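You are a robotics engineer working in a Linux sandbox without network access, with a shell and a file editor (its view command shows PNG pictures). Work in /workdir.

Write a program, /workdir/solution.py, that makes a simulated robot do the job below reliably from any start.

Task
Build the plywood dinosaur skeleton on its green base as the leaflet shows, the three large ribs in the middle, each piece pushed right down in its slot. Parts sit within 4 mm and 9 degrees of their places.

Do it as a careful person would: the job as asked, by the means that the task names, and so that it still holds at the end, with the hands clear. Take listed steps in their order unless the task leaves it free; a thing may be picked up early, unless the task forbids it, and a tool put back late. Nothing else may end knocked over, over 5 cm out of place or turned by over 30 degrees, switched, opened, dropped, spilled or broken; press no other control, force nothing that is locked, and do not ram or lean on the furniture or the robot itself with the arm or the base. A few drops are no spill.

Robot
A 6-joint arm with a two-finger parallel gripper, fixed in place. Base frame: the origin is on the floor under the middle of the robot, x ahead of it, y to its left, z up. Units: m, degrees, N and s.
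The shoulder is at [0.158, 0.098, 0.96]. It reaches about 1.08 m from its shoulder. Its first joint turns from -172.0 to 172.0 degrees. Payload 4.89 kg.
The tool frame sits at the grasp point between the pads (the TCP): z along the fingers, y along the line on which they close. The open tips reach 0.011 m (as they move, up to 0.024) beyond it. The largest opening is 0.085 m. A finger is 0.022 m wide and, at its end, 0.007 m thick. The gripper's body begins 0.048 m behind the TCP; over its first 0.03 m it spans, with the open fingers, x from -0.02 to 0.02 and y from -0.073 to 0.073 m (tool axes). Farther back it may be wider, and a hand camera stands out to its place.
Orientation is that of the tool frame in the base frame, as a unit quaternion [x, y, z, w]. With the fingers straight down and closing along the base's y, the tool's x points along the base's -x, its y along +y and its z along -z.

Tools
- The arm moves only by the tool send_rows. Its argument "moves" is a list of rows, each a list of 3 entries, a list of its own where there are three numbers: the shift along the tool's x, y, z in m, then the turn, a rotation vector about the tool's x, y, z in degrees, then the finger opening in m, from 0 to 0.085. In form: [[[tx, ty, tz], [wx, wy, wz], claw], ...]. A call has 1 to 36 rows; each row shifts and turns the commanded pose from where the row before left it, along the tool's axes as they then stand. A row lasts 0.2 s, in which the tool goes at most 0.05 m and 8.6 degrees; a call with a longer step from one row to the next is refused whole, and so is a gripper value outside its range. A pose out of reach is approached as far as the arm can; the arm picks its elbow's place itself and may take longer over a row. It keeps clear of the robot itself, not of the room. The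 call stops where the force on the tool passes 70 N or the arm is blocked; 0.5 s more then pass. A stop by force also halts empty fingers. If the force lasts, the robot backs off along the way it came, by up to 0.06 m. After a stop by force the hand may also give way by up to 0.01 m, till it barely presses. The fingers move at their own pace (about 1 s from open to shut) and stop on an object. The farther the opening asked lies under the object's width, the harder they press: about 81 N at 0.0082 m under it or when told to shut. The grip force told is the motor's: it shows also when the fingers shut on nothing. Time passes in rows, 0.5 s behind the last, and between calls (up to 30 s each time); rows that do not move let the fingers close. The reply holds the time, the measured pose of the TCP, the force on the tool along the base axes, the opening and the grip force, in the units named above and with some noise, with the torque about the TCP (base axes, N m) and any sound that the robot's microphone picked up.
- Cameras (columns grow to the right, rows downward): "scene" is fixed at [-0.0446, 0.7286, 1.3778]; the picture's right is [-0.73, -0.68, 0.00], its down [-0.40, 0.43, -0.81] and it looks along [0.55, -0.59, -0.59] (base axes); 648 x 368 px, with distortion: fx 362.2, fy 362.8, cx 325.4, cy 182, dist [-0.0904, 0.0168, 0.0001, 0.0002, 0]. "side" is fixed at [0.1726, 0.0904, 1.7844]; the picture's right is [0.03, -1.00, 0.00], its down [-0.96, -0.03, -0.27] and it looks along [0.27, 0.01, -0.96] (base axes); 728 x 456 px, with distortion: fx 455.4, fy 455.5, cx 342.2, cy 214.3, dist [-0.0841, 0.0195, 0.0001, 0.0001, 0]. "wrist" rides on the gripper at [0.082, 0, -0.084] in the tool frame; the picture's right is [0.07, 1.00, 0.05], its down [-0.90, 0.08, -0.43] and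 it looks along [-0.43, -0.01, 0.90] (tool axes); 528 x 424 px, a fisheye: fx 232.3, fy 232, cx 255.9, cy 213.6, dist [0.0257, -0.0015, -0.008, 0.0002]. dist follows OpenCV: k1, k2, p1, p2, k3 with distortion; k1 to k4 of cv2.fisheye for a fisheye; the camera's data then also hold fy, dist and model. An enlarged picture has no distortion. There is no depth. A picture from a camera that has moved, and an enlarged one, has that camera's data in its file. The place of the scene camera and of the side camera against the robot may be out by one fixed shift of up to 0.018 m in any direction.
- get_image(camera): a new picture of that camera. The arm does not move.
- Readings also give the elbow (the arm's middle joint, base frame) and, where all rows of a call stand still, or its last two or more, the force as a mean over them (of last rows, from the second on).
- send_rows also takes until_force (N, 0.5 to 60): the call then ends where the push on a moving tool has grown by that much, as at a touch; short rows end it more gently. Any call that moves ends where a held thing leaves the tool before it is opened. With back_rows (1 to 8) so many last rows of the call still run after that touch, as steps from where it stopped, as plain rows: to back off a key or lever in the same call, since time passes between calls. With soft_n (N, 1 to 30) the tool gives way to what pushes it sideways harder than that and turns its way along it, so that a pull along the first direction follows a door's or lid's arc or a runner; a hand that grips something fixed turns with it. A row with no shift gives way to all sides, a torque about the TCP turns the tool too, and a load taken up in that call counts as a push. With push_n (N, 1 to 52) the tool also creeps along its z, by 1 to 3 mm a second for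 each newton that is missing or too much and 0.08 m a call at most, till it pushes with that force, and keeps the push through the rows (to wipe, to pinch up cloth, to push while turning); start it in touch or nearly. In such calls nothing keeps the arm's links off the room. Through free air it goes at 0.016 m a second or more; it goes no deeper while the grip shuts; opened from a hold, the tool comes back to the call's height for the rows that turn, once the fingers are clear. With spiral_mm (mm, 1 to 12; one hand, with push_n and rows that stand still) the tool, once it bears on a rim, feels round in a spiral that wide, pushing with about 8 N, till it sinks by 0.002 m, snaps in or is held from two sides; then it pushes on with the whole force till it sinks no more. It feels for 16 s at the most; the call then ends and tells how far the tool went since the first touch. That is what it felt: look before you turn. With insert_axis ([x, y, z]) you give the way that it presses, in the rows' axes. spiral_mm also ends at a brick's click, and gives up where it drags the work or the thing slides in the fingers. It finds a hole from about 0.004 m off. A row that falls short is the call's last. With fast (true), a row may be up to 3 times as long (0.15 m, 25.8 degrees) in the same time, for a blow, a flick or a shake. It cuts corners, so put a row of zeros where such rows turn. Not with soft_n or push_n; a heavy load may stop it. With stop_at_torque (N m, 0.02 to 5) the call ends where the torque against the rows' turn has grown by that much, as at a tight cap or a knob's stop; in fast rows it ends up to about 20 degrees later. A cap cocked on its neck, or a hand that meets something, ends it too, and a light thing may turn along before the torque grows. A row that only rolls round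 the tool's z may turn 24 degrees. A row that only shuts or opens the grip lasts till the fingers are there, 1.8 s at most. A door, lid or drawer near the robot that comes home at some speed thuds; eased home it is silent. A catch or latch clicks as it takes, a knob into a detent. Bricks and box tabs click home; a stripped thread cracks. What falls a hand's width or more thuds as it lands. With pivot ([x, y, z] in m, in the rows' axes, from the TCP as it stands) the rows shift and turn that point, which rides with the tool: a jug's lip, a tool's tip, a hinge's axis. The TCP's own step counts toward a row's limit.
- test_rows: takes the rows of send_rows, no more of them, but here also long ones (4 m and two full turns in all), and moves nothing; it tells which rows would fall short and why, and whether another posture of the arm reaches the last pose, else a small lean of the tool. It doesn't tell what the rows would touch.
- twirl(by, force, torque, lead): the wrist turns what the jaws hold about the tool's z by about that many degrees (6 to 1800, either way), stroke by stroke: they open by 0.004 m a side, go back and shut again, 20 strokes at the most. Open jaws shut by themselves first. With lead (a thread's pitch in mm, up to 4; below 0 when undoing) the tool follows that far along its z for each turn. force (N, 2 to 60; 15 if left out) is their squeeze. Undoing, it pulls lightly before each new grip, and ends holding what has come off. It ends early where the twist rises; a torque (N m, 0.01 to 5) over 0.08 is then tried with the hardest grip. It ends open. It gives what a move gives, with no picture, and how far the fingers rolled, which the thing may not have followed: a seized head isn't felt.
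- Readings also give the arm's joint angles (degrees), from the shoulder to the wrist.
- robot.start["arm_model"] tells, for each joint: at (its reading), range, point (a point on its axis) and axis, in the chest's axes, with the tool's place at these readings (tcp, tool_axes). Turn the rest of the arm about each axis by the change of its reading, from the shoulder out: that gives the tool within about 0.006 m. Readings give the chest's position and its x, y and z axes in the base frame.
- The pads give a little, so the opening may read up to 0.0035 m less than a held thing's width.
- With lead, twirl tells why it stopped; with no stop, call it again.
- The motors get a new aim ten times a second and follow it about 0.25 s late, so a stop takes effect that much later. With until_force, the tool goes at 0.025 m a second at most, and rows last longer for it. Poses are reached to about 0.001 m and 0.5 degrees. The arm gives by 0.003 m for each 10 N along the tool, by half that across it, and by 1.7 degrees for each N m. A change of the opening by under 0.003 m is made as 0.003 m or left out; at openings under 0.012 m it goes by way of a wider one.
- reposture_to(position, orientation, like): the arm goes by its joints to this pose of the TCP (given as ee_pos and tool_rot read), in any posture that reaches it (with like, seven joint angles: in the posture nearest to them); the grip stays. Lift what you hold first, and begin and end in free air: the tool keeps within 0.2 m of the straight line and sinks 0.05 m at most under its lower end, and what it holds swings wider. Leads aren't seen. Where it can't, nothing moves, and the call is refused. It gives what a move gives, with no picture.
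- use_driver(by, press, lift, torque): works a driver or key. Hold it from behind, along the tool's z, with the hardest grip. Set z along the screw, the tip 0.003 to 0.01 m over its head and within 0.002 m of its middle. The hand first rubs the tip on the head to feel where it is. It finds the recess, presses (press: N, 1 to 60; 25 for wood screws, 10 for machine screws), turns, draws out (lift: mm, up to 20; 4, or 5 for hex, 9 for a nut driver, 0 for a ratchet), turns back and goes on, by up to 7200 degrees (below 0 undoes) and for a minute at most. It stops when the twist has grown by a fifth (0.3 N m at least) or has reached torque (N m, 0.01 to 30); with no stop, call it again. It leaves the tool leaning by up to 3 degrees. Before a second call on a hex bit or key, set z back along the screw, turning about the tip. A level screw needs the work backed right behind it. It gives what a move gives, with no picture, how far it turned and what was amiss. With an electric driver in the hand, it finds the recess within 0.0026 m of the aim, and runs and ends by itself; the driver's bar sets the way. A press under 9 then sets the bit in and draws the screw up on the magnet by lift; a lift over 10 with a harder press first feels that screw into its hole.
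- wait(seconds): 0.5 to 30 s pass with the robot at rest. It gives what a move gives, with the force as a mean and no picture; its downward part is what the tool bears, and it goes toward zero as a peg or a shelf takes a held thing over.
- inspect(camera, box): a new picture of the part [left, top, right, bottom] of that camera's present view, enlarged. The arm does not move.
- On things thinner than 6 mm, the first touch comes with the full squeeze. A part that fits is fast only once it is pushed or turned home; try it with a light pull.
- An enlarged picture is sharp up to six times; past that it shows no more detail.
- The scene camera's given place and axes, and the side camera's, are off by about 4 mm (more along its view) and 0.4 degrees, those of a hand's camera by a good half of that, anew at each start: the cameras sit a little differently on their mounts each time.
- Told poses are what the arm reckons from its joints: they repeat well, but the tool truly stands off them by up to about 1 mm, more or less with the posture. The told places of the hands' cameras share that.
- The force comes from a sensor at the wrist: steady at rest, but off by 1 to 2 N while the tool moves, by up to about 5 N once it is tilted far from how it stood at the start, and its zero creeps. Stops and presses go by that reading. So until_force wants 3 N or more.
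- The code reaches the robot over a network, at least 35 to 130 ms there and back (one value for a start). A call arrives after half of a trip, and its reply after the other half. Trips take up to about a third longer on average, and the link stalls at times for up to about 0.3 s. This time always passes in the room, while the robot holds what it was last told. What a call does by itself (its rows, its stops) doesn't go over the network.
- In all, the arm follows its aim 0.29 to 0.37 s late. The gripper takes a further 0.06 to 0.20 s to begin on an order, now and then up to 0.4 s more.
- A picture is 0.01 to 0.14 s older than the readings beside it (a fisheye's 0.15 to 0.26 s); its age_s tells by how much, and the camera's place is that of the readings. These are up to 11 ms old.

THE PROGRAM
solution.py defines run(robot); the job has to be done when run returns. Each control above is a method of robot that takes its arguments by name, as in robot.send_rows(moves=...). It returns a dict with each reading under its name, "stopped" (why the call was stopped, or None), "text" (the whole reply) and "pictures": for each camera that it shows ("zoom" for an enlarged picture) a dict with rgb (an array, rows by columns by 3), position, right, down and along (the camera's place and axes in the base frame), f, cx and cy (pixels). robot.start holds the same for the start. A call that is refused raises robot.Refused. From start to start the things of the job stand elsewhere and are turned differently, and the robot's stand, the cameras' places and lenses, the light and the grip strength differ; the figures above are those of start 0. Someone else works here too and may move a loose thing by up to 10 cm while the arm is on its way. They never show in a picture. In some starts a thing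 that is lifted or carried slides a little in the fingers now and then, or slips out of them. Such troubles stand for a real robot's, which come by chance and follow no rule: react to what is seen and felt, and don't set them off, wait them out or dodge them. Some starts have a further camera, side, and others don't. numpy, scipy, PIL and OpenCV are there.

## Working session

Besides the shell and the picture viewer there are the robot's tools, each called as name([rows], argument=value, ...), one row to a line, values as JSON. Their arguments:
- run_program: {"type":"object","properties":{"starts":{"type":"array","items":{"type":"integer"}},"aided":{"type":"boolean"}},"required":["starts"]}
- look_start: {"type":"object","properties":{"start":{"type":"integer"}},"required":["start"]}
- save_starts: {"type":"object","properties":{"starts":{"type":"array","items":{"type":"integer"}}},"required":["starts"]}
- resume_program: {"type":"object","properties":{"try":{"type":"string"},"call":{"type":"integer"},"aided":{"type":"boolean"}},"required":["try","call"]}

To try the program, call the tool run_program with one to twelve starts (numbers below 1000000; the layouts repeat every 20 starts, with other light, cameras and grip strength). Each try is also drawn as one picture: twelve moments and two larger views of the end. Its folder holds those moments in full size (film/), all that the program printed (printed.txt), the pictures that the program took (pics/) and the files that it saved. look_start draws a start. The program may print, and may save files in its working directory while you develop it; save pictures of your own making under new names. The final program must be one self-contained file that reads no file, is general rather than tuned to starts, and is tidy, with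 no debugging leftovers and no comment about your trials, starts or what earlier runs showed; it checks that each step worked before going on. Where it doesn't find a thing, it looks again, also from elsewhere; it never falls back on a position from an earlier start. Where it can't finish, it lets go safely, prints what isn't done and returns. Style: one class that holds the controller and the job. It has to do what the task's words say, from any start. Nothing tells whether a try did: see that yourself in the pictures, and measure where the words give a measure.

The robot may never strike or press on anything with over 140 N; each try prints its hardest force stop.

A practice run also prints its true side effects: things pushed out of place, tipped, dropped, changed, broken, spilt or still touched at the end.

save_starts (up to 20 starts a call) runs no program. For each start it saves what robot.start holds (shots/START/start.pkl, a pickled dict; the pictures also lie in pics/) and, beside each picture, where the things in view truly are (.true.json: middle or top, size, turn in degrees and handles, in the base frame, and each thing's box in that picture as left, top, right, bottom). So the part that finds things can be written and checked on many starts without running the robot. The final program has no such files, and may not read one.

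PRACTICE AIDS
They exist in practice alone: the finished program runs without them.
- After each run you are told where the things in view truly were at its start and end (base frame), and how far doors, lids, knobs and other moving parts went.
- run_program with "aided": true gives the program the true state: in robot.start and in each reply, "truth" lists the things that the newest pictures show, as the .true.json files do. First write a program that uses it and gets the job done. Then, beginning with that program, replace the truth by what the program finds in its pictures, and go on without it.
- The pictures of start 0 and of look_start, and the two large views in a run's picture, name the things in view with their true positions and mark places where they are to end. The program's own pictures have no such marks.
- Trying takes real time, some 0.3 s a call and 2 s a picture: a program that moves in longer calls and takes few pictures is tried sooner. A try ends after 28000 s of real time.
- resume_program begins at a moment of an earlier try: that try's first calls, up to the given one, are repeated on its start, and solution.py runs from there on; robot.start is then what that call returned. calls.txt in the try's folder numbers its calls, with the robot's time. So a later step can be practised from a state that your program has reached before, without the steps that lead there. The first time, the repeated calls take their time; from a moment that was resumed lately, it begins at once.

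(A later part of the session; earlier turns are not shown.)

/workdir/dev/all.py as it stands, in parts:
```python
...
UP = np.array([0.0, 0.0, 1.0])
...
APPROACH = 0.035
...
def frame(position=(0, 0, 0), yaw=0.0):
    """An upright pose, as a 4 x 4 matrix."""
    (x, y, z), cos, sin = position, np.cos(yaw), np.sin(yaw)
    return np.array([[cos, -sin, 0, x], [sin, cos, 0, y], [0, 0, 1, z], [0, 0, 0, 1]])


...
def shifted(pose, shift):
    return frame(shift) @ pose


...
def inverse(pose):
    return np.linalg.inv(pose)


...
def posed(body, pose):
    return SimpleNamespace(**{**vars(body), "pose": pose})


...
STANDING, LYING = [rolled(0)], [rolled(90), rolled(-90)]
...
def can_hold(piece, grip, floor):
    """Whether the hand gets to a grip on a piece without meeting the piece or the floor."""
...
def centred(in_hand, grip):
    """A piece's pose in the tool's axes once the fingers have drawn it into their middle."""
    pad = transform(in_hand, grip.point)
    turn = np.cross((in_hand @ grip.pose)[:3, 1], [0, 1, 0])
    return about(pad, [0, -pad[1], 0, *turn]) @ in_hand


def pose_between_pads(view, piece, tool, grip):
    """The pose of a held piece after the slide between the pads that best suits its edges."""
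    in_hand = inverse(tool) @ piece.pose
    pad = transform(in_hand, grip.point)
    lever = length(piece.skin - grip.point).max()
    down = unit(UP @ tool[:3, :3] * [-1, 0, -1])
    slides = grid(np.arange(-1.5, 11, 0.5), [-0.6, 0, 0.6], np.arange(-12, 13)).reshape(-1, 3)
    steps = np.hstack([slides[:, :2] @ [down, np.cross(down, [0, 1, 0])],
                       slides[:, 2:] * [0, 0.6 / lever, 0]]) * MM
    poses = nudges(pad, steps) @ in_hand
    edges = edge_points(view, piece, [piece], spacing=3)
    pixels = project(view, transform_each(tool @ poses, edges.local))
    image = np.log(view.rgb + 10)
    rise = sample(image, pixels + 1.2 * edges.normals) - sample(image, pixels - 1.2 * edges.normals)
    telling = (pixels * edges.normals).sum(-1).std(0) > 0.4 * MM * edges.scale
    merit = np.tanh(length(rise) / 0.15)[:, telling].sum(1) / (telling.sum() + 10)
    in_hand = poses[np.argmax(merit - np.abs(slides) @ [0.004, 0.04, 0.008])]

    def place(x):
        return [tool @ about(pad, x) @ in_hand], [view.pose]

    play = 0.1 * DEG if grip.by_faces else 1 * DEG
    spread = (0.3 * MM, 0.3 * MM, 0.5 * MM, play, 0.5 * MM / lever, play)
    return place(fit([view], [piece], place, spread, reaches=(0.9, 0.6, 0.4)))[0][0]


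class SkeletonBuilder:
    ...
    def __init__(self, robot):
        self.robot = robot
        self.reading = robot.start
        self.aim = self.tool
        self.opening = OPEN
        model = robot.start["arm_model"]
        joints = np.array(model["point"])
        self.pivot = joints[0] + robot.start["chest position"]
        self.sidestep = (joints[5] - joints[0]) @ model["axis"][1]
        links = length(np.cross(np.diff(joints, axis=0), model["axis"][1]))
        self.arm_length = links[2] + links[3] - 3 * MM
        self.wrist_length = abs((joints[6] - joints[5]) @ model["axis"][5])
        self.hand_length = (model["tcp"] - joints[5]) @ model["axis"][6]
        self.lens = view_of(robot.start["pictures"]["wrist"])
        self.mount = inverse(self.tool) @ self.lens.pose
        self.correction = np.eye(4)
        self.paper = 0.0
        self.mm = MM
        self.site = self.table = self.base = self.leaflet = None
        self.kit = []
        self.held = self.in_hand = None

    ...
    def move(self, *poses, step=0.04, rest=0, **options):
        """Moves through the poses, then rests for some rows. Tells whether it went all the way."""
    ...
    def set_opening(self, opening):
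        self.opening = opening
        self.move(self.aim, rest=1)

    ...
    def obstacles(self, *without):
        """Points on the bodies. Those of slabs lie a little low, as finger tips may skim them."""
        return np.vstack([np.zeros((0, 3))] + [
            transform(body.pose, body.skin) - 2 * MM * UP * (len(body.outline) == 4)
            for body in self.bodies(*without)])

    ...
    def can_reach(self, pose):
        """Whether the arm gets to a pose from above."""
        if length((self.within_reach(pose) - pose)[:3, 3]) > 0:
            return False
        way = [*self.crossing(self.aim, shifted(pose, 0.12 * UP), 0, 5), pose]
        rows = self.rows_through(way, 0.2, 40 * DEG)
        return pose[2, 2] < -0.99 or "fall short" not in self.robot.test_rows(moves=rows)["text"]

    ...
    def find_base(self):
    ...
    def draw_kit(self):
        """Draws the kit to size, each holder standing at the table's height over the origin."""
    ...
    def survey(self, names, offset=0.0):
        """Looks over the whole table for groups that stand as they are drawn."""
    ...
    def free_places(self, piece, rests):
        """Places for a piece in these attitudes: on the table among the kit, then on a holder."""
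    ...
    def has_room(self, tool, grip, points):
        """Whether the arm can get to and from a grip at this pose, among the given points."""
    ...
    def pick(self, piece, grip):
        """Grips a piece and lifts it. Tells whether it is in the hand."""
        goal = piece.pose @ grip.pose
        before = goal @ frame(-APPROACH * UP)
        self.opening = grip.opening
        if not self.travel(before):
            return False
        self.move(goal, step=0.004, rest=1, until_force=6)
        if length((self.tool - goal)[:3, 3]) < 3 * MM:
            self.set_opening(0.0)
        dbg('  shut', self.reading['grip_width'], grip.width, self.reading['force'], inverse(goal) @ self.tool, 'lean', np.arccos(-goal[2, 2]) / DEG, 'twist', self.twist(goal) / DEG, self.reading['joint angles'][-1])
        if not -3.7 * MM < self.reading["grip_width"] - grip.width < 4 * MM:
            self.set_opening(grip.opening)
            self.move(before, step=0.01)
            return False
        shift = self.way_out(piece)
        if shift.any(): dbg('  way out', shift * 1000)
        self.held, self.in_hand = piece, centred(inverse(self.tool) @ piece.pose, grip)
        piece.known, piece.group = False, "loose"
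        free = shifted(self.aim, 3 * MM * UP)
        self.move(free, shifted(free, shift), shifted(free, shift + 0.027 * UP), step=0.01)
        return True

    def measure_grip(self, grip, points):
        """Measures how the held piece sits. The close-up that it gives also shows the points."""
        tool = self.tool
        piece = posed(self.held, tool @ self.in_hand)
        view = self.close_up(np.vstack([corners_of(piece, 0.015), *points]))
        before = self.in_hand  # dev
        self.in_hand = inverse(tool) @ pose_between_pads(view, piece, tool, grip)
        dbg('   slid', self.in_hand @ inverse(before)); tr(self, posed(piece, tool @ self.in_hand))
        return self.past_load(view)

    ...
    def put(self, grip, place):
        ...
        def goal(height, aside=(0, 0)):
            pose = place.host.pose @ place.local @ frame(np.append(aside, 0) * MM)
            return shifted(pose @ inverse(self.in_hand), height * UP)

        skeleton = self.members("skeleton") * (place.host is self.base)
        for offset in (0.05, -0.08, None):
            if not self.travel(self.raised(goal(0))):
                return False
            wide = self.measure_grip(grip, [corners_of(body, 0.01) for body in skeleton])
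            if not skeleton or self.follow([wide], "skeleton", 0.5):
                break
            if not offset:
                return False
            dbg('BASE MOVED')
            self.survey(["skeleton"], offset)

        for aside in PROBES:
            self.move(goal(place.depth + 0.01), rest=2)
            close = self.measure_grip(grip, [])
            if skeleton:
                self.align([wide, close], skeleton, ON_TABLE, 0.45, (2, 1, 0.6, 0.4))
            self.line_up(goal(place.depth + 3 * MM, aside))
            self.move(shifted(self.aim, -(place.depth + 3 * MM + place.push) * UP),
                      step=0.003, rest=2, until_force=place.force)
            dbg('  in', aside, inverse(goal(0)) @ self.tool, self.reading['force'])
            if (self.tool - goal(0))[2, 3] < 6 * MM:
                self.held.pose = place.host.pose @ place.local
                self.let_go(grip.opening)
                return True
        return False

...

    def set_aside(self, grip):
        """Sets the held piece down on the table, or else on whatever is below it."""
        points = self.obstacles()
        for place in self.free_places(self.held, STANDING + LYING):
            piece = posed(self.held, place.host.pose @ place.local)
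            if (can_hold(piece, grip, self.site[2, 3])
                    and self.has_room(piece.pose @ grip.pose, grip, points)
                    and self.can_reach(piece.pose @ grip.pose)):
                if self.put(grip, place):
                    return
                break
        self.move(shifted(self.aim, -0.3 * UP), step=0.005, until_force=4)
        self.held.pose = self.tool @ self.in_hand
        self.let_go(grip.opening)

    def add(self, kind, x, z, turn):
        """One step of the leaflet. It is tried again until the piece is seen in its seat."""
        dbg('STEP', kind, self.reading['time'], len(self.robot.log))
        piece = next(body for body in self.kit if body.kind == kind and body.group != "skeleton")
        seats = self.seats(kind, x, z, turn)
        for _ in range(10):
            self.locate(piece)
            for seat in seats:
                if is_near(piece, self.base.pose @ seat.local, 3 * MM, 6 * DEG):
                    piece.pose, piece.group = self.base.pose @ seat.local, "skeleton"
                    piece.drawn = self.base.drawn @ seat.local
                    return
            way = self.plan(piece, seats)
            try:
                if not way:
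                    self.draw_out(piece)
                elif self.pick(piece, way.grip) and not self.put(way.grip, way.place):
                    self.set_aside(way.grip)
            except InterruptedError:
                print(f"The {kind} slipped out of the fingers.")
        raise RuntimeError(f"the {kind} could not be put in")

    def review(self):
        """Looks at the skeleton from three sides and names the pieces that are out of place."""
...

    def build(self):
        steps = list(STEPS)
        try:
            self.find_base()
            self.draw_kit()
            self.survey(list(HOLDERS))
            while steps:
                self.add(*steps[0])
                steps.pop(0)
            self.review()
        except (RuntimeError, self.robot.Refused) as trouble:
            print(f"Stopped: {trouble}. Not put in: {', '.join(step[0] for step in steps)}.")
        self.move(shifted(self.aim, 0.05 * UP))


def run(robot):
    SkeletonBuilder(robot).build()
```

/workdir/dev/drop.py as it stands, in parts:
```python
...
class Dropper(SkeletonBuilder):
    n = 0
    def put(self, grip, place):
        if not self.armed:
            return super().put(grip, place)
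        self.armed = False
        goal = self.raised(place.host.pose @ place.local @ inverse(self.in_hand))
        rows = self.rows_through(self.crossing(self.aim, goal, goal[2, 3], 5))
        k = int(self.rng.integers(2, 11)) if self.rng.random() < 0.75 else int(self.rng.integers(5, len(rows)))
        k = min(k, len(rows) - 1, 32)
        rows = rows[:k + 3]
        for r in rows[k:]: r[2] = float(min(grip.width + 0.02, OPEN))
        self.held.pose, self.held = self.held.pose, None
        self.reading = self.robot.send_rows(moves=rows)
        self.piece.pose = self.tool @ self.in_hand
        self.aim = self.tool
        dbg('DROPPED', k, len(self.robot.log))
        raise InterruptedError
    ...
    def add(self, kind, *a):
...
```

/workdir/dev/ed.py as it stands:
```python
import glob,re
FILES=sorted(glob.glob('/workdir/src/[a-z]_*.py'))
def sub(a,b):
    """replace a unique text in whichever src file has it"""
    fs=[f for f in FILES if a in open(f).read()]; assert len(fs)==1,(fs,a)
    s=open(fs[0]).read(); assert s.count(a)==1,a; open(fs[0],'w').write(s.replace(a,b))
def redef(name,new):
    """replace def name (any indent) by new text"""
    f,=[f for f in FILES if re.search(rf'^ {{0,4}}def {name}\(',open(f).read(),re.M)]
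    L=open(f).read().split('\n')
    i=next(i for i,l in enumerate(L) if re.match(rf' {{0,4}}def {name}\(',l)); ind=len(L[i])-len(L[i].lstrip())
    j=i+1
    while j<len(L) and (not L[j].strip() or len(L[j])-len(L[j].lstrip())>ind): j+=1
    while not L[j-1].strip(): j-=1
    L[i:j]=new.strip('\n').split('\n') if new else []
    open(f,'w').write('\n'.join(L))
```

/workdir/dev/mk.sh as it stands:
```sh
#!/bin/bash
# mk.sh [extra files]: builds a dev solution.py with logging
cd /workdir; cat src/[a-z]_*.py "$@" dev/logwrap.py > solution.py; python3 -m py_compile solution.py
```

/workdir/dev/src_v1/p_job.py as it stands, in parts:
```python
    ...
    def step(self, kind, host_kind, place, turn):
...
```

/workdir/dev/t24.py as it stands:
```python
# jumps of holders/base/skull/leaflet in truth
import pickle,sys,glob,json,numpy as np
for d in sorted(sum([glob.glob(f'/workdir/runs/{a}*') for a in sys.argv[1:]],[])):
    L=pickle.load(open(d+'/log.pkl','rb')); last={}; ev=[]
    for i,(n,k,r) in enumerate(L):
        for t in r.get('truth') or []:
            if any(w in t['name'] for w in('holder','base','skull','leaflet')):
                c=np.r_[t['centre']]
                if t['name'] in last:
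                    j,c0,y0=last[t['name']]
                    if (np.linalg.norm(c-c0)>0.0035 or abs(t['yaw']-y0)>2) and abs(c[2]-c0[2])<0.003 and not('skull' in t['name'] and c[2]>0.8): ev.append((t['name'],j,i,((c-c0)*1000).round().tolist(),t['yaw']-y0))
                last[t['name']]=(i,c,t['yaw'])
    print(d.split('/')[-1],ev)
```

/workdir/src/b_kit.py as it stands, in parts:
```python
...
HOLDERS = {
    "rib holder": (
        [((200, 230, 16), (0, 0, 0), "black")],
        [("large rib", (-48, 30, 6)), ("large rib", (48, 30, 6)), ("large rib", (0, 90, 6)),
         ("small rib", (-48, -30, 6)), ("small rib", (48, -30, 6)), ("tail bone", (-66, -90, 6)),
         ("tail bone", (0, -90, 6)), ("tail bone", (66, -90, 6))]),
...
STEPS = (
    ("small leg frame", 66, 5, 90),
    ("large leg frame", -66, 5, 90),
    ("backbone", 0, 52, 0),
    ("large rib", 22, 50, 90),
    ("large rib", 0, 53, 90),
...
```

```bash
cd /workdir/dev && python3 - <<'EOF'
from ed import *
redef('let_go','''
    def let_go(self):
        self.held.known, self.held = True, None
        self.set_opening(self.grip.opening)
        self.move(self.aim @ frame(-APPROACH * UP), step=0.015)

    def lower(self):
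        """Sets the held piece down on whatever is below it."""
        self.move(shifted(self.aim, -0.3 * UP), step=0.005, until_force=4)
        self.held.pose = self.tool @ self.in_hand
        self.let_go()
''')
redef('set_aside','''
    def set_aside(self):
        """Sets the held piece down on a free place, if there is one."""
        points, grip = self.obstacles(), self.grip
        for place in self.free_places(self.held, STANDING + LYING):
            piece = posed(self.held, place.host.pose @ place.local)
            if (can_hold(piece, grip, self.site[2, 3])
                    and self.has_room(piece.pose @ grip.pose, grip, points)
                    and self.can_reach(piece.pose @ grip.pose)):
                if self.put(place):
                    return
                break
        self.lower()
''')
sub("self.let_go(grip.opening)\n                return True","self.let_go()\n                return True")
sub("def put(self, grip, place):","def put(self, place):")
sub("def measure_grip(self, grip, points):","def measure_grip(self, points=()):")
sub("pose_between_pads(view, piece, tool, grip)\n        dbg","pose_between_pads(view, piece, tool, self.grip)\n        dbg")
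sub("self.measure_grip(grip, [corners_of","self.measure_grip([corners_of")
sub("self.measure_grip(grip, [])","self.measure_grip()")
sub("""        self.held, self.in_hand = piece, centred(inverse(self.tool) @ piece.pose, grip)
""","""        self.held, self.grip = piece, grip
        self.in_hand = centred(inverse(self.tool) @ piece.pose, grip)
""")
sub("self.held = self.in_hand = None","self.held = self.grip = self.in_hand = None")
sub("not self.put(way.grip, way.place):\n                    self.set_aside(way.grip)","not self.put(way.place):\n                    self.set_aside()")
redef('build','''
    def build(self):
        steps = list(STEPS)
        try:
            self.find_base()
            self.draw_kit()
            self.survey(list(HOLDERS))
            while steps:
                self.add(*steps[0])
                steps.pop(0)
            self.review()
        except (RuntimeError, self.robot.Refused) as trouble:
            print(f"Stopped: {trouble}. Not put in: {', '.join(step[0] for step in steps)}.")
        finally:
            if self.held:
                self.lower()
            self.move(shifted(self.aim, 0.05 * UP))
''')
EOF
sed -i 's/def put(self, grip, place):/def put(self, place):\n        grip = self.grip/; s/super().put(grip, place)/super().put(place)/' drop.py; cd .. && dev/mk.sh
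```

```text
(no output)
```

run_program(starts=[34,35,36,37,38,39], aided=true)

```text
start 34: the program ran to its end; ended at 593 s after 280 calls; force stops 0; side effects: none; picture: runs/022_start34/film.png
truly, at the start (base frame, m): small leg frame middle [0.181, 0.675, 0.796], turned 136.0 degrees; large leg frame middle [0.224, 0.718, 0.801], turned 136.0 degrees; large rib middle [0.65, 0.266, 0.789], turned 133.0 degrees; large rib middle [0.716, 0.195, 0.789], turned 133.0 degrees; large rib middle [0.727, 0.271, 0.789], turned 133.0 degrees; small rib middle [0.605, 0.225, 0.779], turned 133.0 degrees; small rib middle [0.671, 0.154, 0.779], turned 133.0 degrees; tail bone middle [0.549, 0.197, 0.763], turned 133.0 degrees; tail bone middle [0.594, 0.148, 0.763], turned 133.0 degrees; tail bone middle [0.639, 0.099, 0.763], turned 133.0 degrees; neck frill middle [0.139, 0.631, 0.781], turned 136.0 degrees; horn piece middle [0.141, 0.544, 0.769], turned 136.0 degrees; dinosaur skull middle [0.079, 0.519, 0.758], turned 129.0 degrees; dinosaur backbone middle [0.337, 0.327, 0.786], turned -45.0 degrees; rib holder middle [0.661, 0.21, 0.743], turned -47.0 degrees
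truly, at the end (base frame, m): small leg frame middle [0.382, 0.487, 0.794], turned 39.0 degrees; large leg frame middle [0.465, 0.383, 0.8], turned 39.0 degrees; large rib middle [0.41, 0.452, 0.834], turned 39.0 degrees; large rib middle [0.423, 0.435, 0.837], turned 39.0 degrees; large rib middle [0.437, 0.418, 0.838], turned 39.0 degrees; small rib middle [0.396, 0.47, 0.839], turned -141.0 degrees; small rib middle [0.451, 0.4, 0.847], turned 39.0 degrees; tail bone middle [0.483, 0.361, 0.844], turned 39.0 degrees; tail bone middle [0.498, 0.342, 0.833], turned 39.0 degrees; tail bone middle [0.513, 0.323, 0.821], turned 39.0 degrees; neck frill middle [0.365, 0.507, 0.853], turned 39.0 degrees; horn piece middle [0.374, 0.547, 0.754], turned 21.0 degrees; dinosaur skull middle [0.329, 0.553, 0.843], turned -51.0 degrees; dinosaur backbone middle [0.424, 0.434, 0.826], turned -51.0 degrees; leaflet middle [0.566, 0.631, 0.875], turned -41.0 degrees; skeleton base middle [0.423, 0.435, 0.743], turned -51.0 degrees
Stopped: the horn piece cannot be reached where it lies. Not put in: horn piece.

start 35: the program ran to its end; ended at 715 s after 332 calls; force stops 0; side effects: dn frill was dropped, not set down; picture: runs/022_start35/film.png
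truly, at the start (base frame, m): small leg frame middle [0.058, 0.798, 0.814], turned 141.0 degrees; large leg frame middle [0.098, 0.848, 0.82], turned 141.0 degrees; large rib middle [0.557, 0.373, 0.808], turned 157.0 degrees; large rib middle [0.652, 0.332, 0.808], turned 157.0 degrees; large rib middle [0.63, 0.412, 0.808], turned 157.0 degrees; small rib middle [0.532, 0.314, 0.797], turned 157.0 degrees; small rib middle [0.626, 0.273, 0.797], turned 157.0 degrees; tail bone middle [0.489, 0.263, 0.779], turned 157.0 degrees; tail bone middle [0.554, 0.235, 0.779], turned 157.0 degrees; tail bone middle [0.619, 0.207, 0.779], turned 157.0 degrees; neck frill middle [0.017, 0.748, 0.799], turned 141.0 degrees; horn piece middle [0.028, 0.656, 0.786], turned 141.0 degrees; dinosaur skull middle [0.25, 0.815, 0.775], turned 91.0 degrees; dinosaur backbone middle [0.252, 0.463, 0.804], turned -41.0 degrees; rib holder middle [0.592, 0.323, 0.758], turned -23.0 degrees; backbone holder middle [0.252, 0.463, 0.794], turned -41.0 degrees
truly, at the end (base frame, m): small leg frame middle [0.304, 0.649, 0.813], turned 37.0 degrees; large leg frame middle [0.389, 0.537, 0.819], turned 37.0 degrees; large rib middle [0.333, 0.612, 0.855], turned -143.0 degrees; large rib middle [0.347, 0.593, 0.858], turned -143.0 degrees; large rib middle [0.361, 0.574, 0.859], turned -143.0 degrees; small rib middle [0.319, 0.631, 0.86], turned -143.0 degrees; small rib middle [0.375, 0.555, 0.869], turned -143.0 degrees; tail bone middle [0.407, 0.512, 0.866], turned 37.0 degrees; tail bone middle [0.423, 0.492, 0.854], turned -143.0 degrees; tail bone middle [0.438, 0.472, 0.842], turned -143.0 degrees; neck frill middle [0.272, 0.694, 0.866], turned 36.0 degrees; horn piece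 middle [0.027, 0.656, 0.786], turned 141.0 degrees; dinosaur skull middle [0.25, 0.815, 0.775], turned 91.0 degrees; dinosaur backbone middle [0.347, 0.592, 0.847], turned -53.0 degrees; rib holder middle [0.592, 0.323, 0.758], turned -23.0 degrees; leaflet middle [0.504, 0.775, 0.893], turned -39.0 degrees
The tail bone slipped out of the fingers.
The neck frill slipped out of the fingers.
Stopped: the neck frill was not found. Not put in: neck frill, skull, horn piece.

start 36: the program ran to its end; ended at 529 s after 277 calls; force stops 0; side effects: none; picture: runs/022_start36/film.png
truly, at the start (base frame, m): small leg frame middle [0.583, 0.444, 0.804], turned 101.0 degrees; large leg frame middle [0.644, 0.455, 0.81], turned 101.0 degrees; large rib middle [0.61, -0.206, 0.798], turned 90.0 degrees; large rib middle [0.61, -0.305, 0.798], turned 90.0 degrees; large rib middle [0.672, -0.256, 0.798], turned 90.0 degrees; small rib middle [0.548, -0.205, 0.787], turned 90.0 degrees; small rib middle [0.548, -0.305, 0.787], turned 90.0 degrees; tail bone middle [0.486, -0.186, 0.77], turned 90.0 degrees; tail bone middle [0.486, -0.255, 0.77], turned 90.0 degrees; tail bone middle [0.485, -0.323, 0.77], turned 90.0 degrees; neck frill middle [0.522, 0.432, 0.789], turned 101.0 degrees; horn piece middle [0.473, 0.358, 0.777], turned 101.0 degrees; dinosaur skull middle [0.379, 0.444, 0.766], turned 109.0 degrees; dinosaur backbone middle [0.457, 0.12, 0.794], turned -80.0 degrees; skeleton base middle [0.602, 0.139, 0.75], turned -74.0 degrees; backbone holder middle [0.457, 0.121, 0.784], turned -80.0 degrees
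truly, at the end (base frame, m): small leg frame middle [0.584, 0.205, 0.803], turned 16.0 degrees; large leg frame middle [0.621, 0.073, 0.809], turned 16.0 degrees; large rib middle [0.596, 0.161, 0.843], turned 16.0 degrees; large rib middle [0.602, 0.139, 0.846], turned 16.0 degrees; large rib middle [0.608, 0.117, 0.847], turned 16.0 degrees; small rib middle [0.59, 0.183, 0.848], turned 16.0 degrees; small rib middle [0.615, 0.095, 0.857], turned 16.0 degrees; tail bone middle [0.629, 0.045, 0.854], turned 16.0 degrees; tail bone middle [0.635, 0.021, 0.843], turned 16.0 degrees; tail bone middle [0.642, -0.003, 0.83], turned 16.0 degrees; neck frill middle [0.576, 0.231, 0.863], turned 16.0 degrees; horn piece middle [0.562, 0.279, 0.883], turned 16.0 degrees; dinosaur skull middle [0.56, 0.288, 0.852], turned -74.0 degrees; dinosaur backbone middle [0.602, 0.138, 0.835], turned -74.0 degrees; skeleton base middle [0.602, 0.139, 0.75], turned -74.0 degrees; leaflet middle [0.828, 0.154, 0.88], turned -85.0 degrees

start 37: the program ran to its end; ended at 973 s after 490 calls; force stops 0; side effects: dn rack1 hangs over the edge; picture: runs/022_start37/film.png
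truly, at the start (base frame, m): small leg frame middle [0.474, 0.519, 0.807], turned 109.0 degrees; large leg frame middle [0.535, 0.54, 0.813], turned 109.0 degrees; large rib middle [0.688, -0.11, 0.801], turned 94.0 degrees; large rib middle [0.695, -0.212, 0.801], turned 94.0 degrees; large rib middle [0.756, -0.156, 0.801], turned 94.0 degrees; small rib middle [0.625, -0.114, 0.79], turned 94.0 degrees; small rib middle [0.632, -0.216, 0.79], turned 94.0 degrees; tail bone middle [0.56, -0.1, 0.773], turned 94.0 degrees; tail bone middle [0.565, -0.17, 0.773], turned 94.0 degrees; tail bone middle [0.57, -0.239, 0.773], turned 94.0 degrees; neck frill middle [0.414, 0.499, 0.792], turned 109.0 degrees; horn piece middle [0.374, 0.416, 0.78], turned 109.0 degrees; dinosaur skull middle [0.574, 0.37, 0.768], turned -131.0 degrees; dinosaur backbone middle [0.454, 0.155, 0.797], turned -81.0 degrees; backbone holder middle [0.454, 0.156, 0.787], turned -81.0 degrees; leg holder middle [0.444, 0.509, 0.752], turned -71.0 degrees
truly, at the end (base frame, m): small leg frame middle [0.493, 0.181, 0.807], turned 29.0 degrees; large leg frame middle [0.755, -0.037, 0.746], turned 94.0 degrees; large rib middle [0.518, 0.138, 0.841], turned 30.0 degrees; large rib middle [0.53, 0.117, 0.841], turned 30.0 degrees; large rib middle [0.542, 0.097, 0.839], turned 30.0 degrees; small rib middle [0.507, 0.157, 0.85], turned -150.0 degrees; small rib middle [0.554, 0.076, 0.845], turned 30.0 degrees; tail bone middle [0.58, 0.031, 0.834], turned 30.0 degrees; tail bone middle [0.728, 0.082, 0.746], turned 180.0 degrees; tail bone middle [0.707, 0.046, 0.746], turned 179.0 degrees; neck frill middle [0.483, 0.199, 0.872], turned 28.0 degrees; horn piece middle [0.374, 0.416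, 0.78], turned 109.0 degrees; dinosaur skull middle [0.525, 0.261, 0.785], turned -154.0 degrees; dinosaur backbone middle [0.53, 0.118, 0.83], turned -60.0 degrees; leg holder middle [0.444, 0.509, 0.752], turned -71.0 degrees; leaflet middle [0.79, 0.314, 0.873], turned -78.0 degrees
Stopped: the skull was not found. Not put in: skull, horn piece.

start 38: the program ran to its end; ended at 553 s after 276 calls; force stops 0; side effects: none; picture: runs/022_start38/film.png
truly, at the start (base frame, m): small leg frame middle [0.385, 0.712, 0.794], turned 125.0 degrees; large leg frame middle [0.433, 0.744, 0.799], turned 125.0 degrees; large rib middle [0.768, 0.104, 0.788], turned 105.0 degrees; large rib middle [0.791, 0.015, 0.788], turned 105.0 degrees; large rib middle [0.836, 0.074, 0.788], turned 105.0 degrees; small rib middle [0.712, 0.09, 0.779], turned 105.0 degrees; small rib middle [0.736, 0.0, 0.779], turned 105.0 degrees; tail bone middle [0.652, 0.092, 0.763], turned 105.0 degrees; tail bone middle [0.668, 0.031, 0.763], turned 105.0 degrees; tail bone middle [0.684, -0.031, 0.763], turned 105.0 degrees; neck frill middle [0.338, 0.679, 0.78], turned 125.0 degrees; horn piece middle [0.324, 0.597, 0.769], turned 125.0 degrees; dinosaur skull middle [0.343, 0.434, 0.758], turned -172.0 degrees; dinosaur backbone middle [0.477, 0.244, 0.785], turned -57.0 degrees; backbone holder middle [0.476, 0.245, 0.776], turned -57.0 degrees; skeleton base middle [0.545, 0.37, 0.743], turned -64.0 degrees
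truly, at the end (base frame, m): small leg frame middle [0.518, 0.427, 0.793], turned 26.0 degrees; large leg frame middle [0.573, 0.313, 0.798], turned 26.0 degrees; large rib middle [0.536, 0.389, 0.83], turned -154.0 degrees; large rib middle [0.545, 0.37, 0.833], turned 26.0 degrees; large rib middle [0.555, 0.351, 0.834], turned 26.0 degrees; small rib middle [0.527, 0.408, 0.835], turned -154.0 degrees; small rib middle [0.564, 0.333, 0.843], turned 26.0 degrees; tail bone middle [0.585, 0.289, 0.841], turned 27.0 degrees; tail bone middle [0.595, 0.268, 0.83], turned 26.0 degrees; tail bone middle [0.605, 0.248, 0.819], turned 26.0 degrees; neck frill middle [0.506, 0.45, 0.849], turned 26.0 degrees; horn piece middle [0.486, 0.492, 0.868], turned 26.0 degrees; dinosaur skull middle [0.482, 0.499, 0.839], turned -64.0 degrees; dinosaur backbone middle [0.546, 0.369, 0.823], turned -64.0 degrees; leaflet middle [0.714, 0.474, 0.858], turned -56.0 degrees; skeleton base middle [0.545, 0.37, 0.743], turned -64.0 degrees

start 39: the program ran to its end; ended at 548 s after 270 calls; force stops 0; side effects: none; picture: runs/022_start39/film.png
truly, at the start (base frame, m): small leg frame middle [0.226, 0.573, 0.809], turned 120.0 degrees; large leg frame middle [0.277, 0.602, 0.814], turned 120.0 degrees; large rib middle [0.772, 0.223, 0.803], turned 115.0 degrees; large rib middle [0.811, 0.138, 0.803], turned 115.0 degrees; large rib middle [0.845, 0.205, 0.803], turned 115.0 degrees; small rib middle [0.719, 0.199, 0.793], turned 115.0 degrees; small rib middle [0.758, 0.114, 0.793], turned 115.0 degrees; tail bone middle [0.659, 0.19, 0.777], turned 115.0 degrees; tail bone middle [0.685, 0.132, 0.777], turned 115.0 degrees; tail bone middle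 [0.712, 0.074, 0.777], turned 115.0 degrees; neck frill middle [0.175, 0.544, 0.794], turned 120.0 degrees; horn piece middle [0.154, 0.463, 0.783], turned 120.0 degrees; dinosaur skull middle [0.348, 0.368, 0.773], turned -43.0 degrees; dinosaur backbone middle [0.428, 0.209, 0.799], turned -36.0 degrees; backbone holder middle [0.427, 0.21, 0.79], turned -36.0 degrees
truly, at the end (base frame, m): small leg frame middle [0.438, 0.406, 0.808], turned 45.0 degrees; large leg frame middle [0.53, 0.316, 0.813], turned 45.0 degrees; large rib middle [0.469, 0.376, 0.846], turned 45.0 degrees; large rib middle [0.484, 0.361, 0.849], turned 45.0 degrees; large rib middle [0.5, 0.346, 0.849], turned 45.0 degrees; small rib middle [0.454, 0.391, 0.85], turned 45.0 degrees; small rib middle [0.514, 0.331, 0.858], turned 46.0 degrees; tail bone middle [0.549, 0.297, 0.856], turned 45.0 degrees; tail bone middle [0.566, 0.28, 0.845], turned 46.0 degrees; tail bone middle [0.583, 0.264, 0.833], turned 46.0 degrees; neck frill middle [0.42, 0.424, 0.865], turned 45.0 degrees; horn piece middle [0.386, 0.457, 0.884], turned 45.0 degrees; dinosaur skull middle [0.38, 0.463, 0.854], turned -45.0 degrees; dinosaur backbone middle [0.485, 0.36, 0.838], turned -45.0 degrees; skeleton base middle [0.484, 0.361, 0.757], turned -45.0 degrees; leaflet middle [0.636, 0.528, 0.883], turned -49.0 degrees
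```

```bash
cd /workdir; python3 dev/rep.py 022 34 35 36 38 39 | cut -c1-150 | grep -v "poses\|cloud" | head -60; grep -A14 "STEP horn" runs/022_start34/dbg.txt | cut -c1-150; head -70 runs/022_start37/dbg.txt | cut -c1-150
```

```text
== 022_start34 steps 14 Stopped: the horn piece cannot be reached where it lies. Not put in: horn piece.
   14: in (0, 0) <-1.1 1.5 -4.3 | -0.1 -0.1 -0.2> [-1.8, 0.7, 3.3]
   14: fit horn piece 1 0.02564 <0.4 -0.5 0.6 | -0.9 0.1 -0.2>
   14: FOUND horn piece 0.9363 <364.7 573.5 754.3 | -21.4 115.7 -116.0>
== 022_start35 steps 12 The tail bone slipped out of the fingers.
The neck frill slipped out of the fingers.
Stopped: the neck frill was not found. Not put in: neck frill, skull, horn piece.
   2: slid <0.6 -0.2 3.9 | 0.0 0.0 -0.0>
   9: fit rib holder 4 0.6279 <-3.4 -0.1 0.0 | 0.0 0.0 0.0>
   9: SHORT stopped in row 13: the held thing left the tool; the commanded pose is now the measured one [] <408.3 512.2 964.5 | -161.0 80.4 0.2> <408.
   9: SLIPPED tail bone 174 <408.3 511.1 964.1 | 160.9 -80.4 0.0>
   9: fit backbone holder 3 0.6314 <0.1 -0.2 -0.0 | -0.0 0.0 0.4>
   9: fit backbone holder 3 0.6172 <0.1 -0.2 -0.0 | -0.0 0.0 0.4>
   9: fit backbone holder 3 0.6314 <0.1 -0.2 -0.0 | -0.0 0.0 0.4>
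   9: FOUND tail bone 0.9056 <455.9 450.3 752.3 | -31.7 -109.4 108.2>
   9: plan seat w16 at[ 0 36] l46/45 f7.7 c15
   9: shut 0.0175 0.01605 [1.1, -1.1, 3.8] <0.9 0.2 -0.5 | 0.0 0.1 -0.2> lean 45.57 twist -154.7 154.6
   9: way out [-6.0, -10.392, 0.0]
   12: SHORT stopped in row 23: the held thing left the tool; the commanded pose is now the measured one ['mean force: [0.01, 0.11, 0.16]'] <287.7 670
   12: SLIPPED neck frill 260 <287.9 670.5 1011.0 | 57.1 -170.3 -0.0>
   12: fit backbone holder 3 0.6797 <0.0 -0.6 -0.0 | -0.0 0.0 0.2>
   12: fit backbone holder 3 0.6724 <0.0 -0.6 -0.0 | -0.0 0.0 0.2>
   12: fit backbone holder 3 0.6797 <0.0 -0.6 -0.0 | -0.0 0.0 0.2>
   12: fit backbone holder 3 0.6506 <0.1 0.1 -0.0 | -0.0 0.0 0.5>
   12: fit backbone holder 3 0.6547 <0.1 0.1 -0.0 | -0.0 0.0 0.5>
   12: fit backbone holder 3 0.6506 <0.1 0.1 -0.0 | -0.0 0.0 0.5>
   12: fit skull 1 0.6481 <0.2 -0.0 -0.0 | 0.0 0.0 -0.3>
   12: fit skull 1 0.6481 <0.2 0.1 -0.0 | 0.0 0.0 -0.7>
   12: fit skull 1 0.6481 <0.2 -0.0 -0.0 | 0.0 0.0 -0.3>
== 022_start36 steps 14 
== 022_start38 steps 14 
== 022_start39 steps 14 
   13: plan seat w18 at[13 23] l0/0 f0.6 c1
   14: slid <-0.9 -0.4 2.3 | 0.0 2.9 -0.0>
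   14: truth [0.018, -0.852, 2.414] 0 2.928
STEP horn piece 501 252
   fit leg holder 2 0.9714 <0.4 -0.4 -0.0 | 0.0 -0.0 -0.0>
   fit horn piece 1 0.9612 <0.0 -0.2 0.0 | -0.2 -0.0 0.0>
      truth [-0.855, -0.398, -0.822] 0 0.2224
  shut 0.006 0.006043 [-0.6, 0.6, 1.2] <0.2 -0.3 0.8 | 0.0 0.1 0.0> lean 0.2224 twist 69.95 -69.9
   slid <0.0 -0.0 -0.4 | 0.0 -0.0 -0.0>
      truth [-0.348, -0.934, -1.24] 0 0.1343
   fit base 14 0.9492 <0.1 0.0 -0.0 | -0.0 0.0 -0.1>
   slid <-0.7 -0.1 1.9 | 0.0 2.9 -0.0>
      truth [-0.582, -0.764, 1.383] 0 2.994
   fit base 14 0.9706 <-0.3 -0.2 -0.1 | -0.0 0.0 0.0>
   miss [-0.377, -0.506, 0.0]
  in (0, 0) <-1.1 1.5 -4.3 | -0.1 -0.1 -0.2> [-1.8, 0.7, 3.3]
   fit horn piece 1 0.02564 <0.4 -0.5 0.6 | -0.9 0.1 -0.2>
   fit base 14 0.9365 <0.2 -0.1 0.1 | 0.0 0.0 -0.0>
base <579.6 182.7 742.8 | 0.0 0.0 98.1> k 1.062 corr <-0.4 -2.4 0.8 | -0.0 -0.2 -0.2> zerr -1.792
leaflet 0.412 [0.793, 0.313, 0.875] <698.0 294.2 742.8 | 0.0 0.0 11.4> paper -0.03475
   upright rib holder [0.905, 0.336]
rib holder 0.9047 <659.6 -163.0 -0.1 | 0.0 0.0 -86.1>
   upright leg holder [0.874, 0.439]
leg holder 0.8742 <443.6 509.3 -0.0 | -0.0 0.0 -71.4>
   upright backbone holder [0.847, 0.566]
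backbone holder 0.8465 <453.2 155.5 0.0 | -0.0 -0.0 98.5>
   upright skull [0.805, 0.604]
table 0.805 <573.7 370.1 -0.0 | 0.0 0.0 49.6>
STEP small leg frame 68.1 37
   fit leg holder 5 0.959 <-0.1 0.0 0.1 | -0.0 -0.0 0.0>
   fit small leg frame 1 0.8942 <0.0 -0.1 -0.1 | -0.1 -0.0 0.0>
      truth [0.609, -0.026, -0.078] 0 0.1182
  shut 0.0064 0.006375 [0.6, 0.3, 0.4] <0.6 0.0 0.7 | -0.0 -0.1 0.0> lean 0.1182 twist 68.76 -68.9
   slid <0.1 0.4 0.5 | -0.0 0.0 0.0>
      truth [0.038, -0.155, 0.291] 0 0.4848
   fit base 1 0.9699 <-0.0 -0.7 0.0 | 0.0 0.0 -0.0>
   slid <0.6 -0.0 -0.6 | -0.0 -0.0 0.0>
      truth [-0.008, 0.611, -0.184] 0 0.1073
   fit base 1 0.9804 <0.0 0.6 0.0 | 0.0 0.0 0.0>
   miss [-0.343, 0.459, 0.0]
  in (0, 0) <-0.2 -0.0 -0.4 | 0.1 -0.2 0.0> [0.0, -0.1, 0.5]
   fit small leg frame 1 0.9658 <-0.3 0.3 -0.3 | 0.1 -0.0 -0.0>
      truth [0.166, -0.019, 0.257] 0 0.07958
STEP large leg frame 115 53
   fit leg holder 4 0.9424 <0.2 0.0 0.0 | 0.0 0.0 0.0>
   fit large leg frame 1 0.9018 <0.1 -0.1 0.0 | -0.1 -0.1 0.0>
      truth [-0.002, 0.78, -0.054] 0 0.1087
  shut 0.0064 0.006375 [0.6, 0.2, 0.8] <0.4 0.1 -0.6 | 0.0 -0.2 -0.2> lean 0.1087 twist 70.65 -70.9
   slid <0.6 0.3 -0.1 | -0.0 -0.0 0.0>
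      truth [-0.394, 0.16, 0.409] 0 0.1098
   fit base 2 0.9543 <-0.1 -0.1 0.0 | 0.0 0.0 -0.0>
   slid <-0.1 -0.0 -0.0 | -0.0 -0.0 0.0>
      truth [-0.016, 0.086, 0.105] 0 0.1119
   fit base 2 0.979 <-0.1 -0.1 0.0 | 0.0 0.0 0.0>
   miss [0.057, -0.252, -0.0]
  in (0, 0) <-0.0 -0.4 -0.5 | -0.1 -0.1 0.0> [-1.7, -0.1, 10.2]
   fit large leg frame 1 0.9775 <0.0 -0.1 0.3 | -0.1 -0.2 0.0>
      truth [0.029, 0.216, -0.18] 0 0.193
STEP backbone 147.7 69
   fit backbone holder 4 0.897 <0.6 -0.9 0.0 | -0.0 0.0 0.0>
   fit backbone 1 0.9391 <0.1 -0.0 0.0 | -0.0 0.0 -0.0>
      truth [-0.244, 0.173, -0.048] 0 0.05859
  shut 0.0064 0.006375 [0.5, -0.2, 0.3] <0.0 0.3 0.3 | 0.1 0.1 -0.1> lean 0.05859 twist -84.75 84.6
   slid <-0.2 0.0 -0.7 | 0.0 0.0 -0.0>
      truth [-0.404, 0.002, -0.017] 0 0.2707
   fit base 3 0.9675 <-0.3 -0.1 0.0 | 0.0 -0.0 0.1>
   slid <0.0 0.4 0.1 | 0.0 0.0 0.0>
      truth [-0.2, 0.525, -0.035] 0 0.2861
   fit base 3 0.9805 <-0.1 -0.1 0.0 | 0.0 -0.0 -0.0>
   miss [-0.221, -0.254, 0.0]
  in (0, 0) <-0.2 0.0 -0.4 | 0.1 -0.0 0.1> [-1.7, 0.0, 10.3]
   fit backbone 1 0.8519 <0.1 0.5 0.1 | 0.1 0.1 -0.1>
      truth [-0.281, -0.061, 0.323] 0 0.09243
STEP large rib 179.2 85
   fit rib holder 9 0.8364 <-0.3 0.1 0.0 | -0.0 -0.0 0.1>
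   fit large rib 1 0.9496 <-0.0 -0.1 0.1 | -0.1 -0.0 0.1>
      truth [0.43, 0.035, 0.248] 0 0.06548
  shut 0.0147 0.01487 [0.0, 0.3, 0.7] <0.6 -0.2 0.4 | -0.0 0.2 -0.2> lean 0.06548 twist 26.05 -26.2
   slid <-0.1 0.0 -0.2 | -0.1 -0.1 0.1>
      truth [0.118, -0.074, 0.009] 0 0.2509
   fit base 4 0.9598 <0.1 0.4 0.0 | -0.0 -0.0 -0.1>
   slid <0.1 -0.0 0.0 | 0.1 0.1 -0.0>
      truth [-0.414, 0.272, -0.269] 0 0.3553
   fit base 4 0.9598 <-0.1 -0.0 0.0 | 0.0 -0.0 -0.0>
   miss [0.823, -0.252, 0.0]
   miss [-0.177, 0.448, -0.0]
  in (0, 0) <-0.1 1.0 -0.2 | 0.3 0.1 -0.0> [-1.3, 0.1, 8.1]
   fit large rib 1 0.9588 <-0.8 0.0 0.4 | 0.1 -0.1 -0.1>
```

```bash
cd /workdir && python3 dev/rep.py 022 37 | cut -c1-130 | grep -v "poses\|cloud" | head -30; cd dev; python3 t24.py 022_start37 022_start34 022_start35
```

```text
== 022_start37 steps 13 Stopped: the skull was not found. Not put in: skull, horn piece.
   9: fit rib holder 4 0.5115 <-5.7 0.5 0.0 | 0.0 0.0 -0.0>
   13: plan seat w20 at[23 21] l0/0 f1.0 c2
   13: fit base 13 0.06329 <0.0 -0.0 0.0 | -0.0 -0.0 -0.0>
   13: fit base 13 0.06329 <0.0 -0.0 0.0 | -0.0 -0.0 -0.0>
   13: fit base 13 0.06329 <0.0 -0.0 0.0 | -0.0 -0.0 -0.0>
   13: BASE MOVED
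   13: upright base [0.337, 0.334, 0.334, 0.337, 0.124, 0.118, 0.118, 0.124]
   13: skeleton 0.3374 <596.0 112.9 0.0 | 0.0 -0.0 89.8>
   13: fit base 13 0.07812 <-0.0 0.5 -0.0 | 0.0 0.0 0.1>
   13: fit base 13 0.07812 <-0.0 0.5 -0.0 | 0.0 0.0 0.1>
   13: fit base 13 0.07812 <-0.0 0.5 -0.0 | 0.0 0.0 0.1>
   13: BASE MOVED
   13: upright base [0.35, 0.291, 0.291, 0.349, 0.135, 0.135, 0.135, 0.135]
   13: skeleton 0.35 <599.6 113.5 0.0 | 0.0 -0.0 88.1>
   13: fit base 13 0.07692 <0.0 0.4 -0.0 | 0.0 0.0 0.2>
   13: fit base 13 0.07692 <0.0 0.4 -0.0 | 0.0 0.0 0.2>
   13: fit base 13 0.07692 <0.0 0.4 -0.0 | 0.0 0.0 0.2>
   13: truth [9.75, 0.154, 11.356] 34 2.149
   13: in (0, 0) <-1.3 -0.3 -11.2 | -0.1 1.4 -0.2> [0.1, -0.4, 0.2]
   13: in (0, 0) <-0.6 -0.1 -11.2 | 0.0 0.9 -0.1> [0.5, -0.9, 0.2]
   13: in (0, 1.2) <-0.8 -1.8 -10.7 | -0.1 1.0 0.1> [-0.1, -0.5, 0.4]
   13: in (0, -1.2) <-0.8 1.9 -10.8 | 0.0 1.0 -0.1> [0.0, -0.6, 1.1]
   13: in (1.5, 0) <0.9 0.0 -10.8 | -0.1 0.7 0.1> [-0.2, -0.8, 0.4]
   13: in (-1.5, 0) <-3.5 0.2 -10.9 | -0.1 1.2 0.1> [0.4, -0.5, 0.3]
   13: in (0, 2.4) <-0.9 -3.2 -10.9 | -0.1 1.0 0.2> [0.1, -1.0, 0.2]
   13: in (0, -2.4) <-1.1 3.3 -10.6 | 0.0 1.1 -0.1> [0.3, -0.3, 0.1]
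   13: in (2, 1.2) <1.2 -1.9 -10.9 | -0.2 0.2 0.2> [0.8, -1.0, 1.4]
   13: in (2, -1.2) <-0.4 1.7 -10.6 | 0.1 0.1 0.1> [1.0, -0.6, 0.9]
   13: in (-2, 1.2) <-2.6 -1.3 -10.6 | -0.0 0.7 0.3> [0.7, -0.8, 0.3]
022_start34 []
022_start35 []
022_start37 [('skeleton base', 239, 243, [16.0, -65.0, 0.0], -8.0), ('skeleton base', 262, 267, [5.0, 2.0, 0.0], -2.0), ('skeleton base', 282, 287, [22.0, -139.0, 0.0], 9.0), ('skeleton base', 288, 289, [-20.0, -37.0, 0.0], 8.0), ('dinosaur skull', 337, 338, [2.0, -3.0, 0.0], 0.0), ('dinosaur skull', 353, 354, [5.0, -1.0, 0.0], -1.0), ('dinosaur skull', 372, 373, [3.0, 2.0, 0.0], 0.0), ('dinosaur skull', 374, 375, [4.0, 1.0, 0.0], 0.0), ('dinosaur skull', 376, 377, [-5.0, -1.0, 0.0], 0.0), ('dinosaur skull', 391, 392, [25.0, -15.0, 0.0], -3.0), ('skeleton base', 391, 392, [18.0, -14.0, 0.0], -3.0), ('dinosaur skull', 393, 394, [-12.0, -97.0, 0.0], 8.0), ('skeleton base', 393, 394, [6.0, -101.0, 0.0], 8.0), ('dinosaur skull', 395, 396, [-14.0, 12.0, 0.0], 2.0), ('skeleton base', 395, 396, [-10.0, 11.0, 0.0], 1.0), ('dinosaur skull', 397, 398, [57.0, 70.0, 0.0], -18.0), ('skeleton base', 397, 398, [15.0, 83.0, 0.0], -18.0), ('dinosaur skull', 399, 400, [-70.0, 228.0, 0.0], 7.0), ('skeleton base', 399, 400, [-53.0, 221.0, 0.0], 8.0), ('dinosaur skull', 401, 402, [-76.0, -4.0, 0.0], 14.0), ('skeleton base', 401, 402, [-43.0, -10.0, 0.0], 14.0), ('backbone holder', 401, 402, [-29.0, -15.0, 0.0], 18.0), ('dinosaur skull', 403, 404, [-16.0, -8.0, 0.0], 3.0), ('skeleton base', 403, 404, [-8.0, -8.0, 0.0], 3.0), ('backbone holder', 403, 404, [-12.0, -8.0, 0.0], 3.0), ('rib holder', 284, 430, [80.0, -222.0, 0.0], 17.0)]
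```

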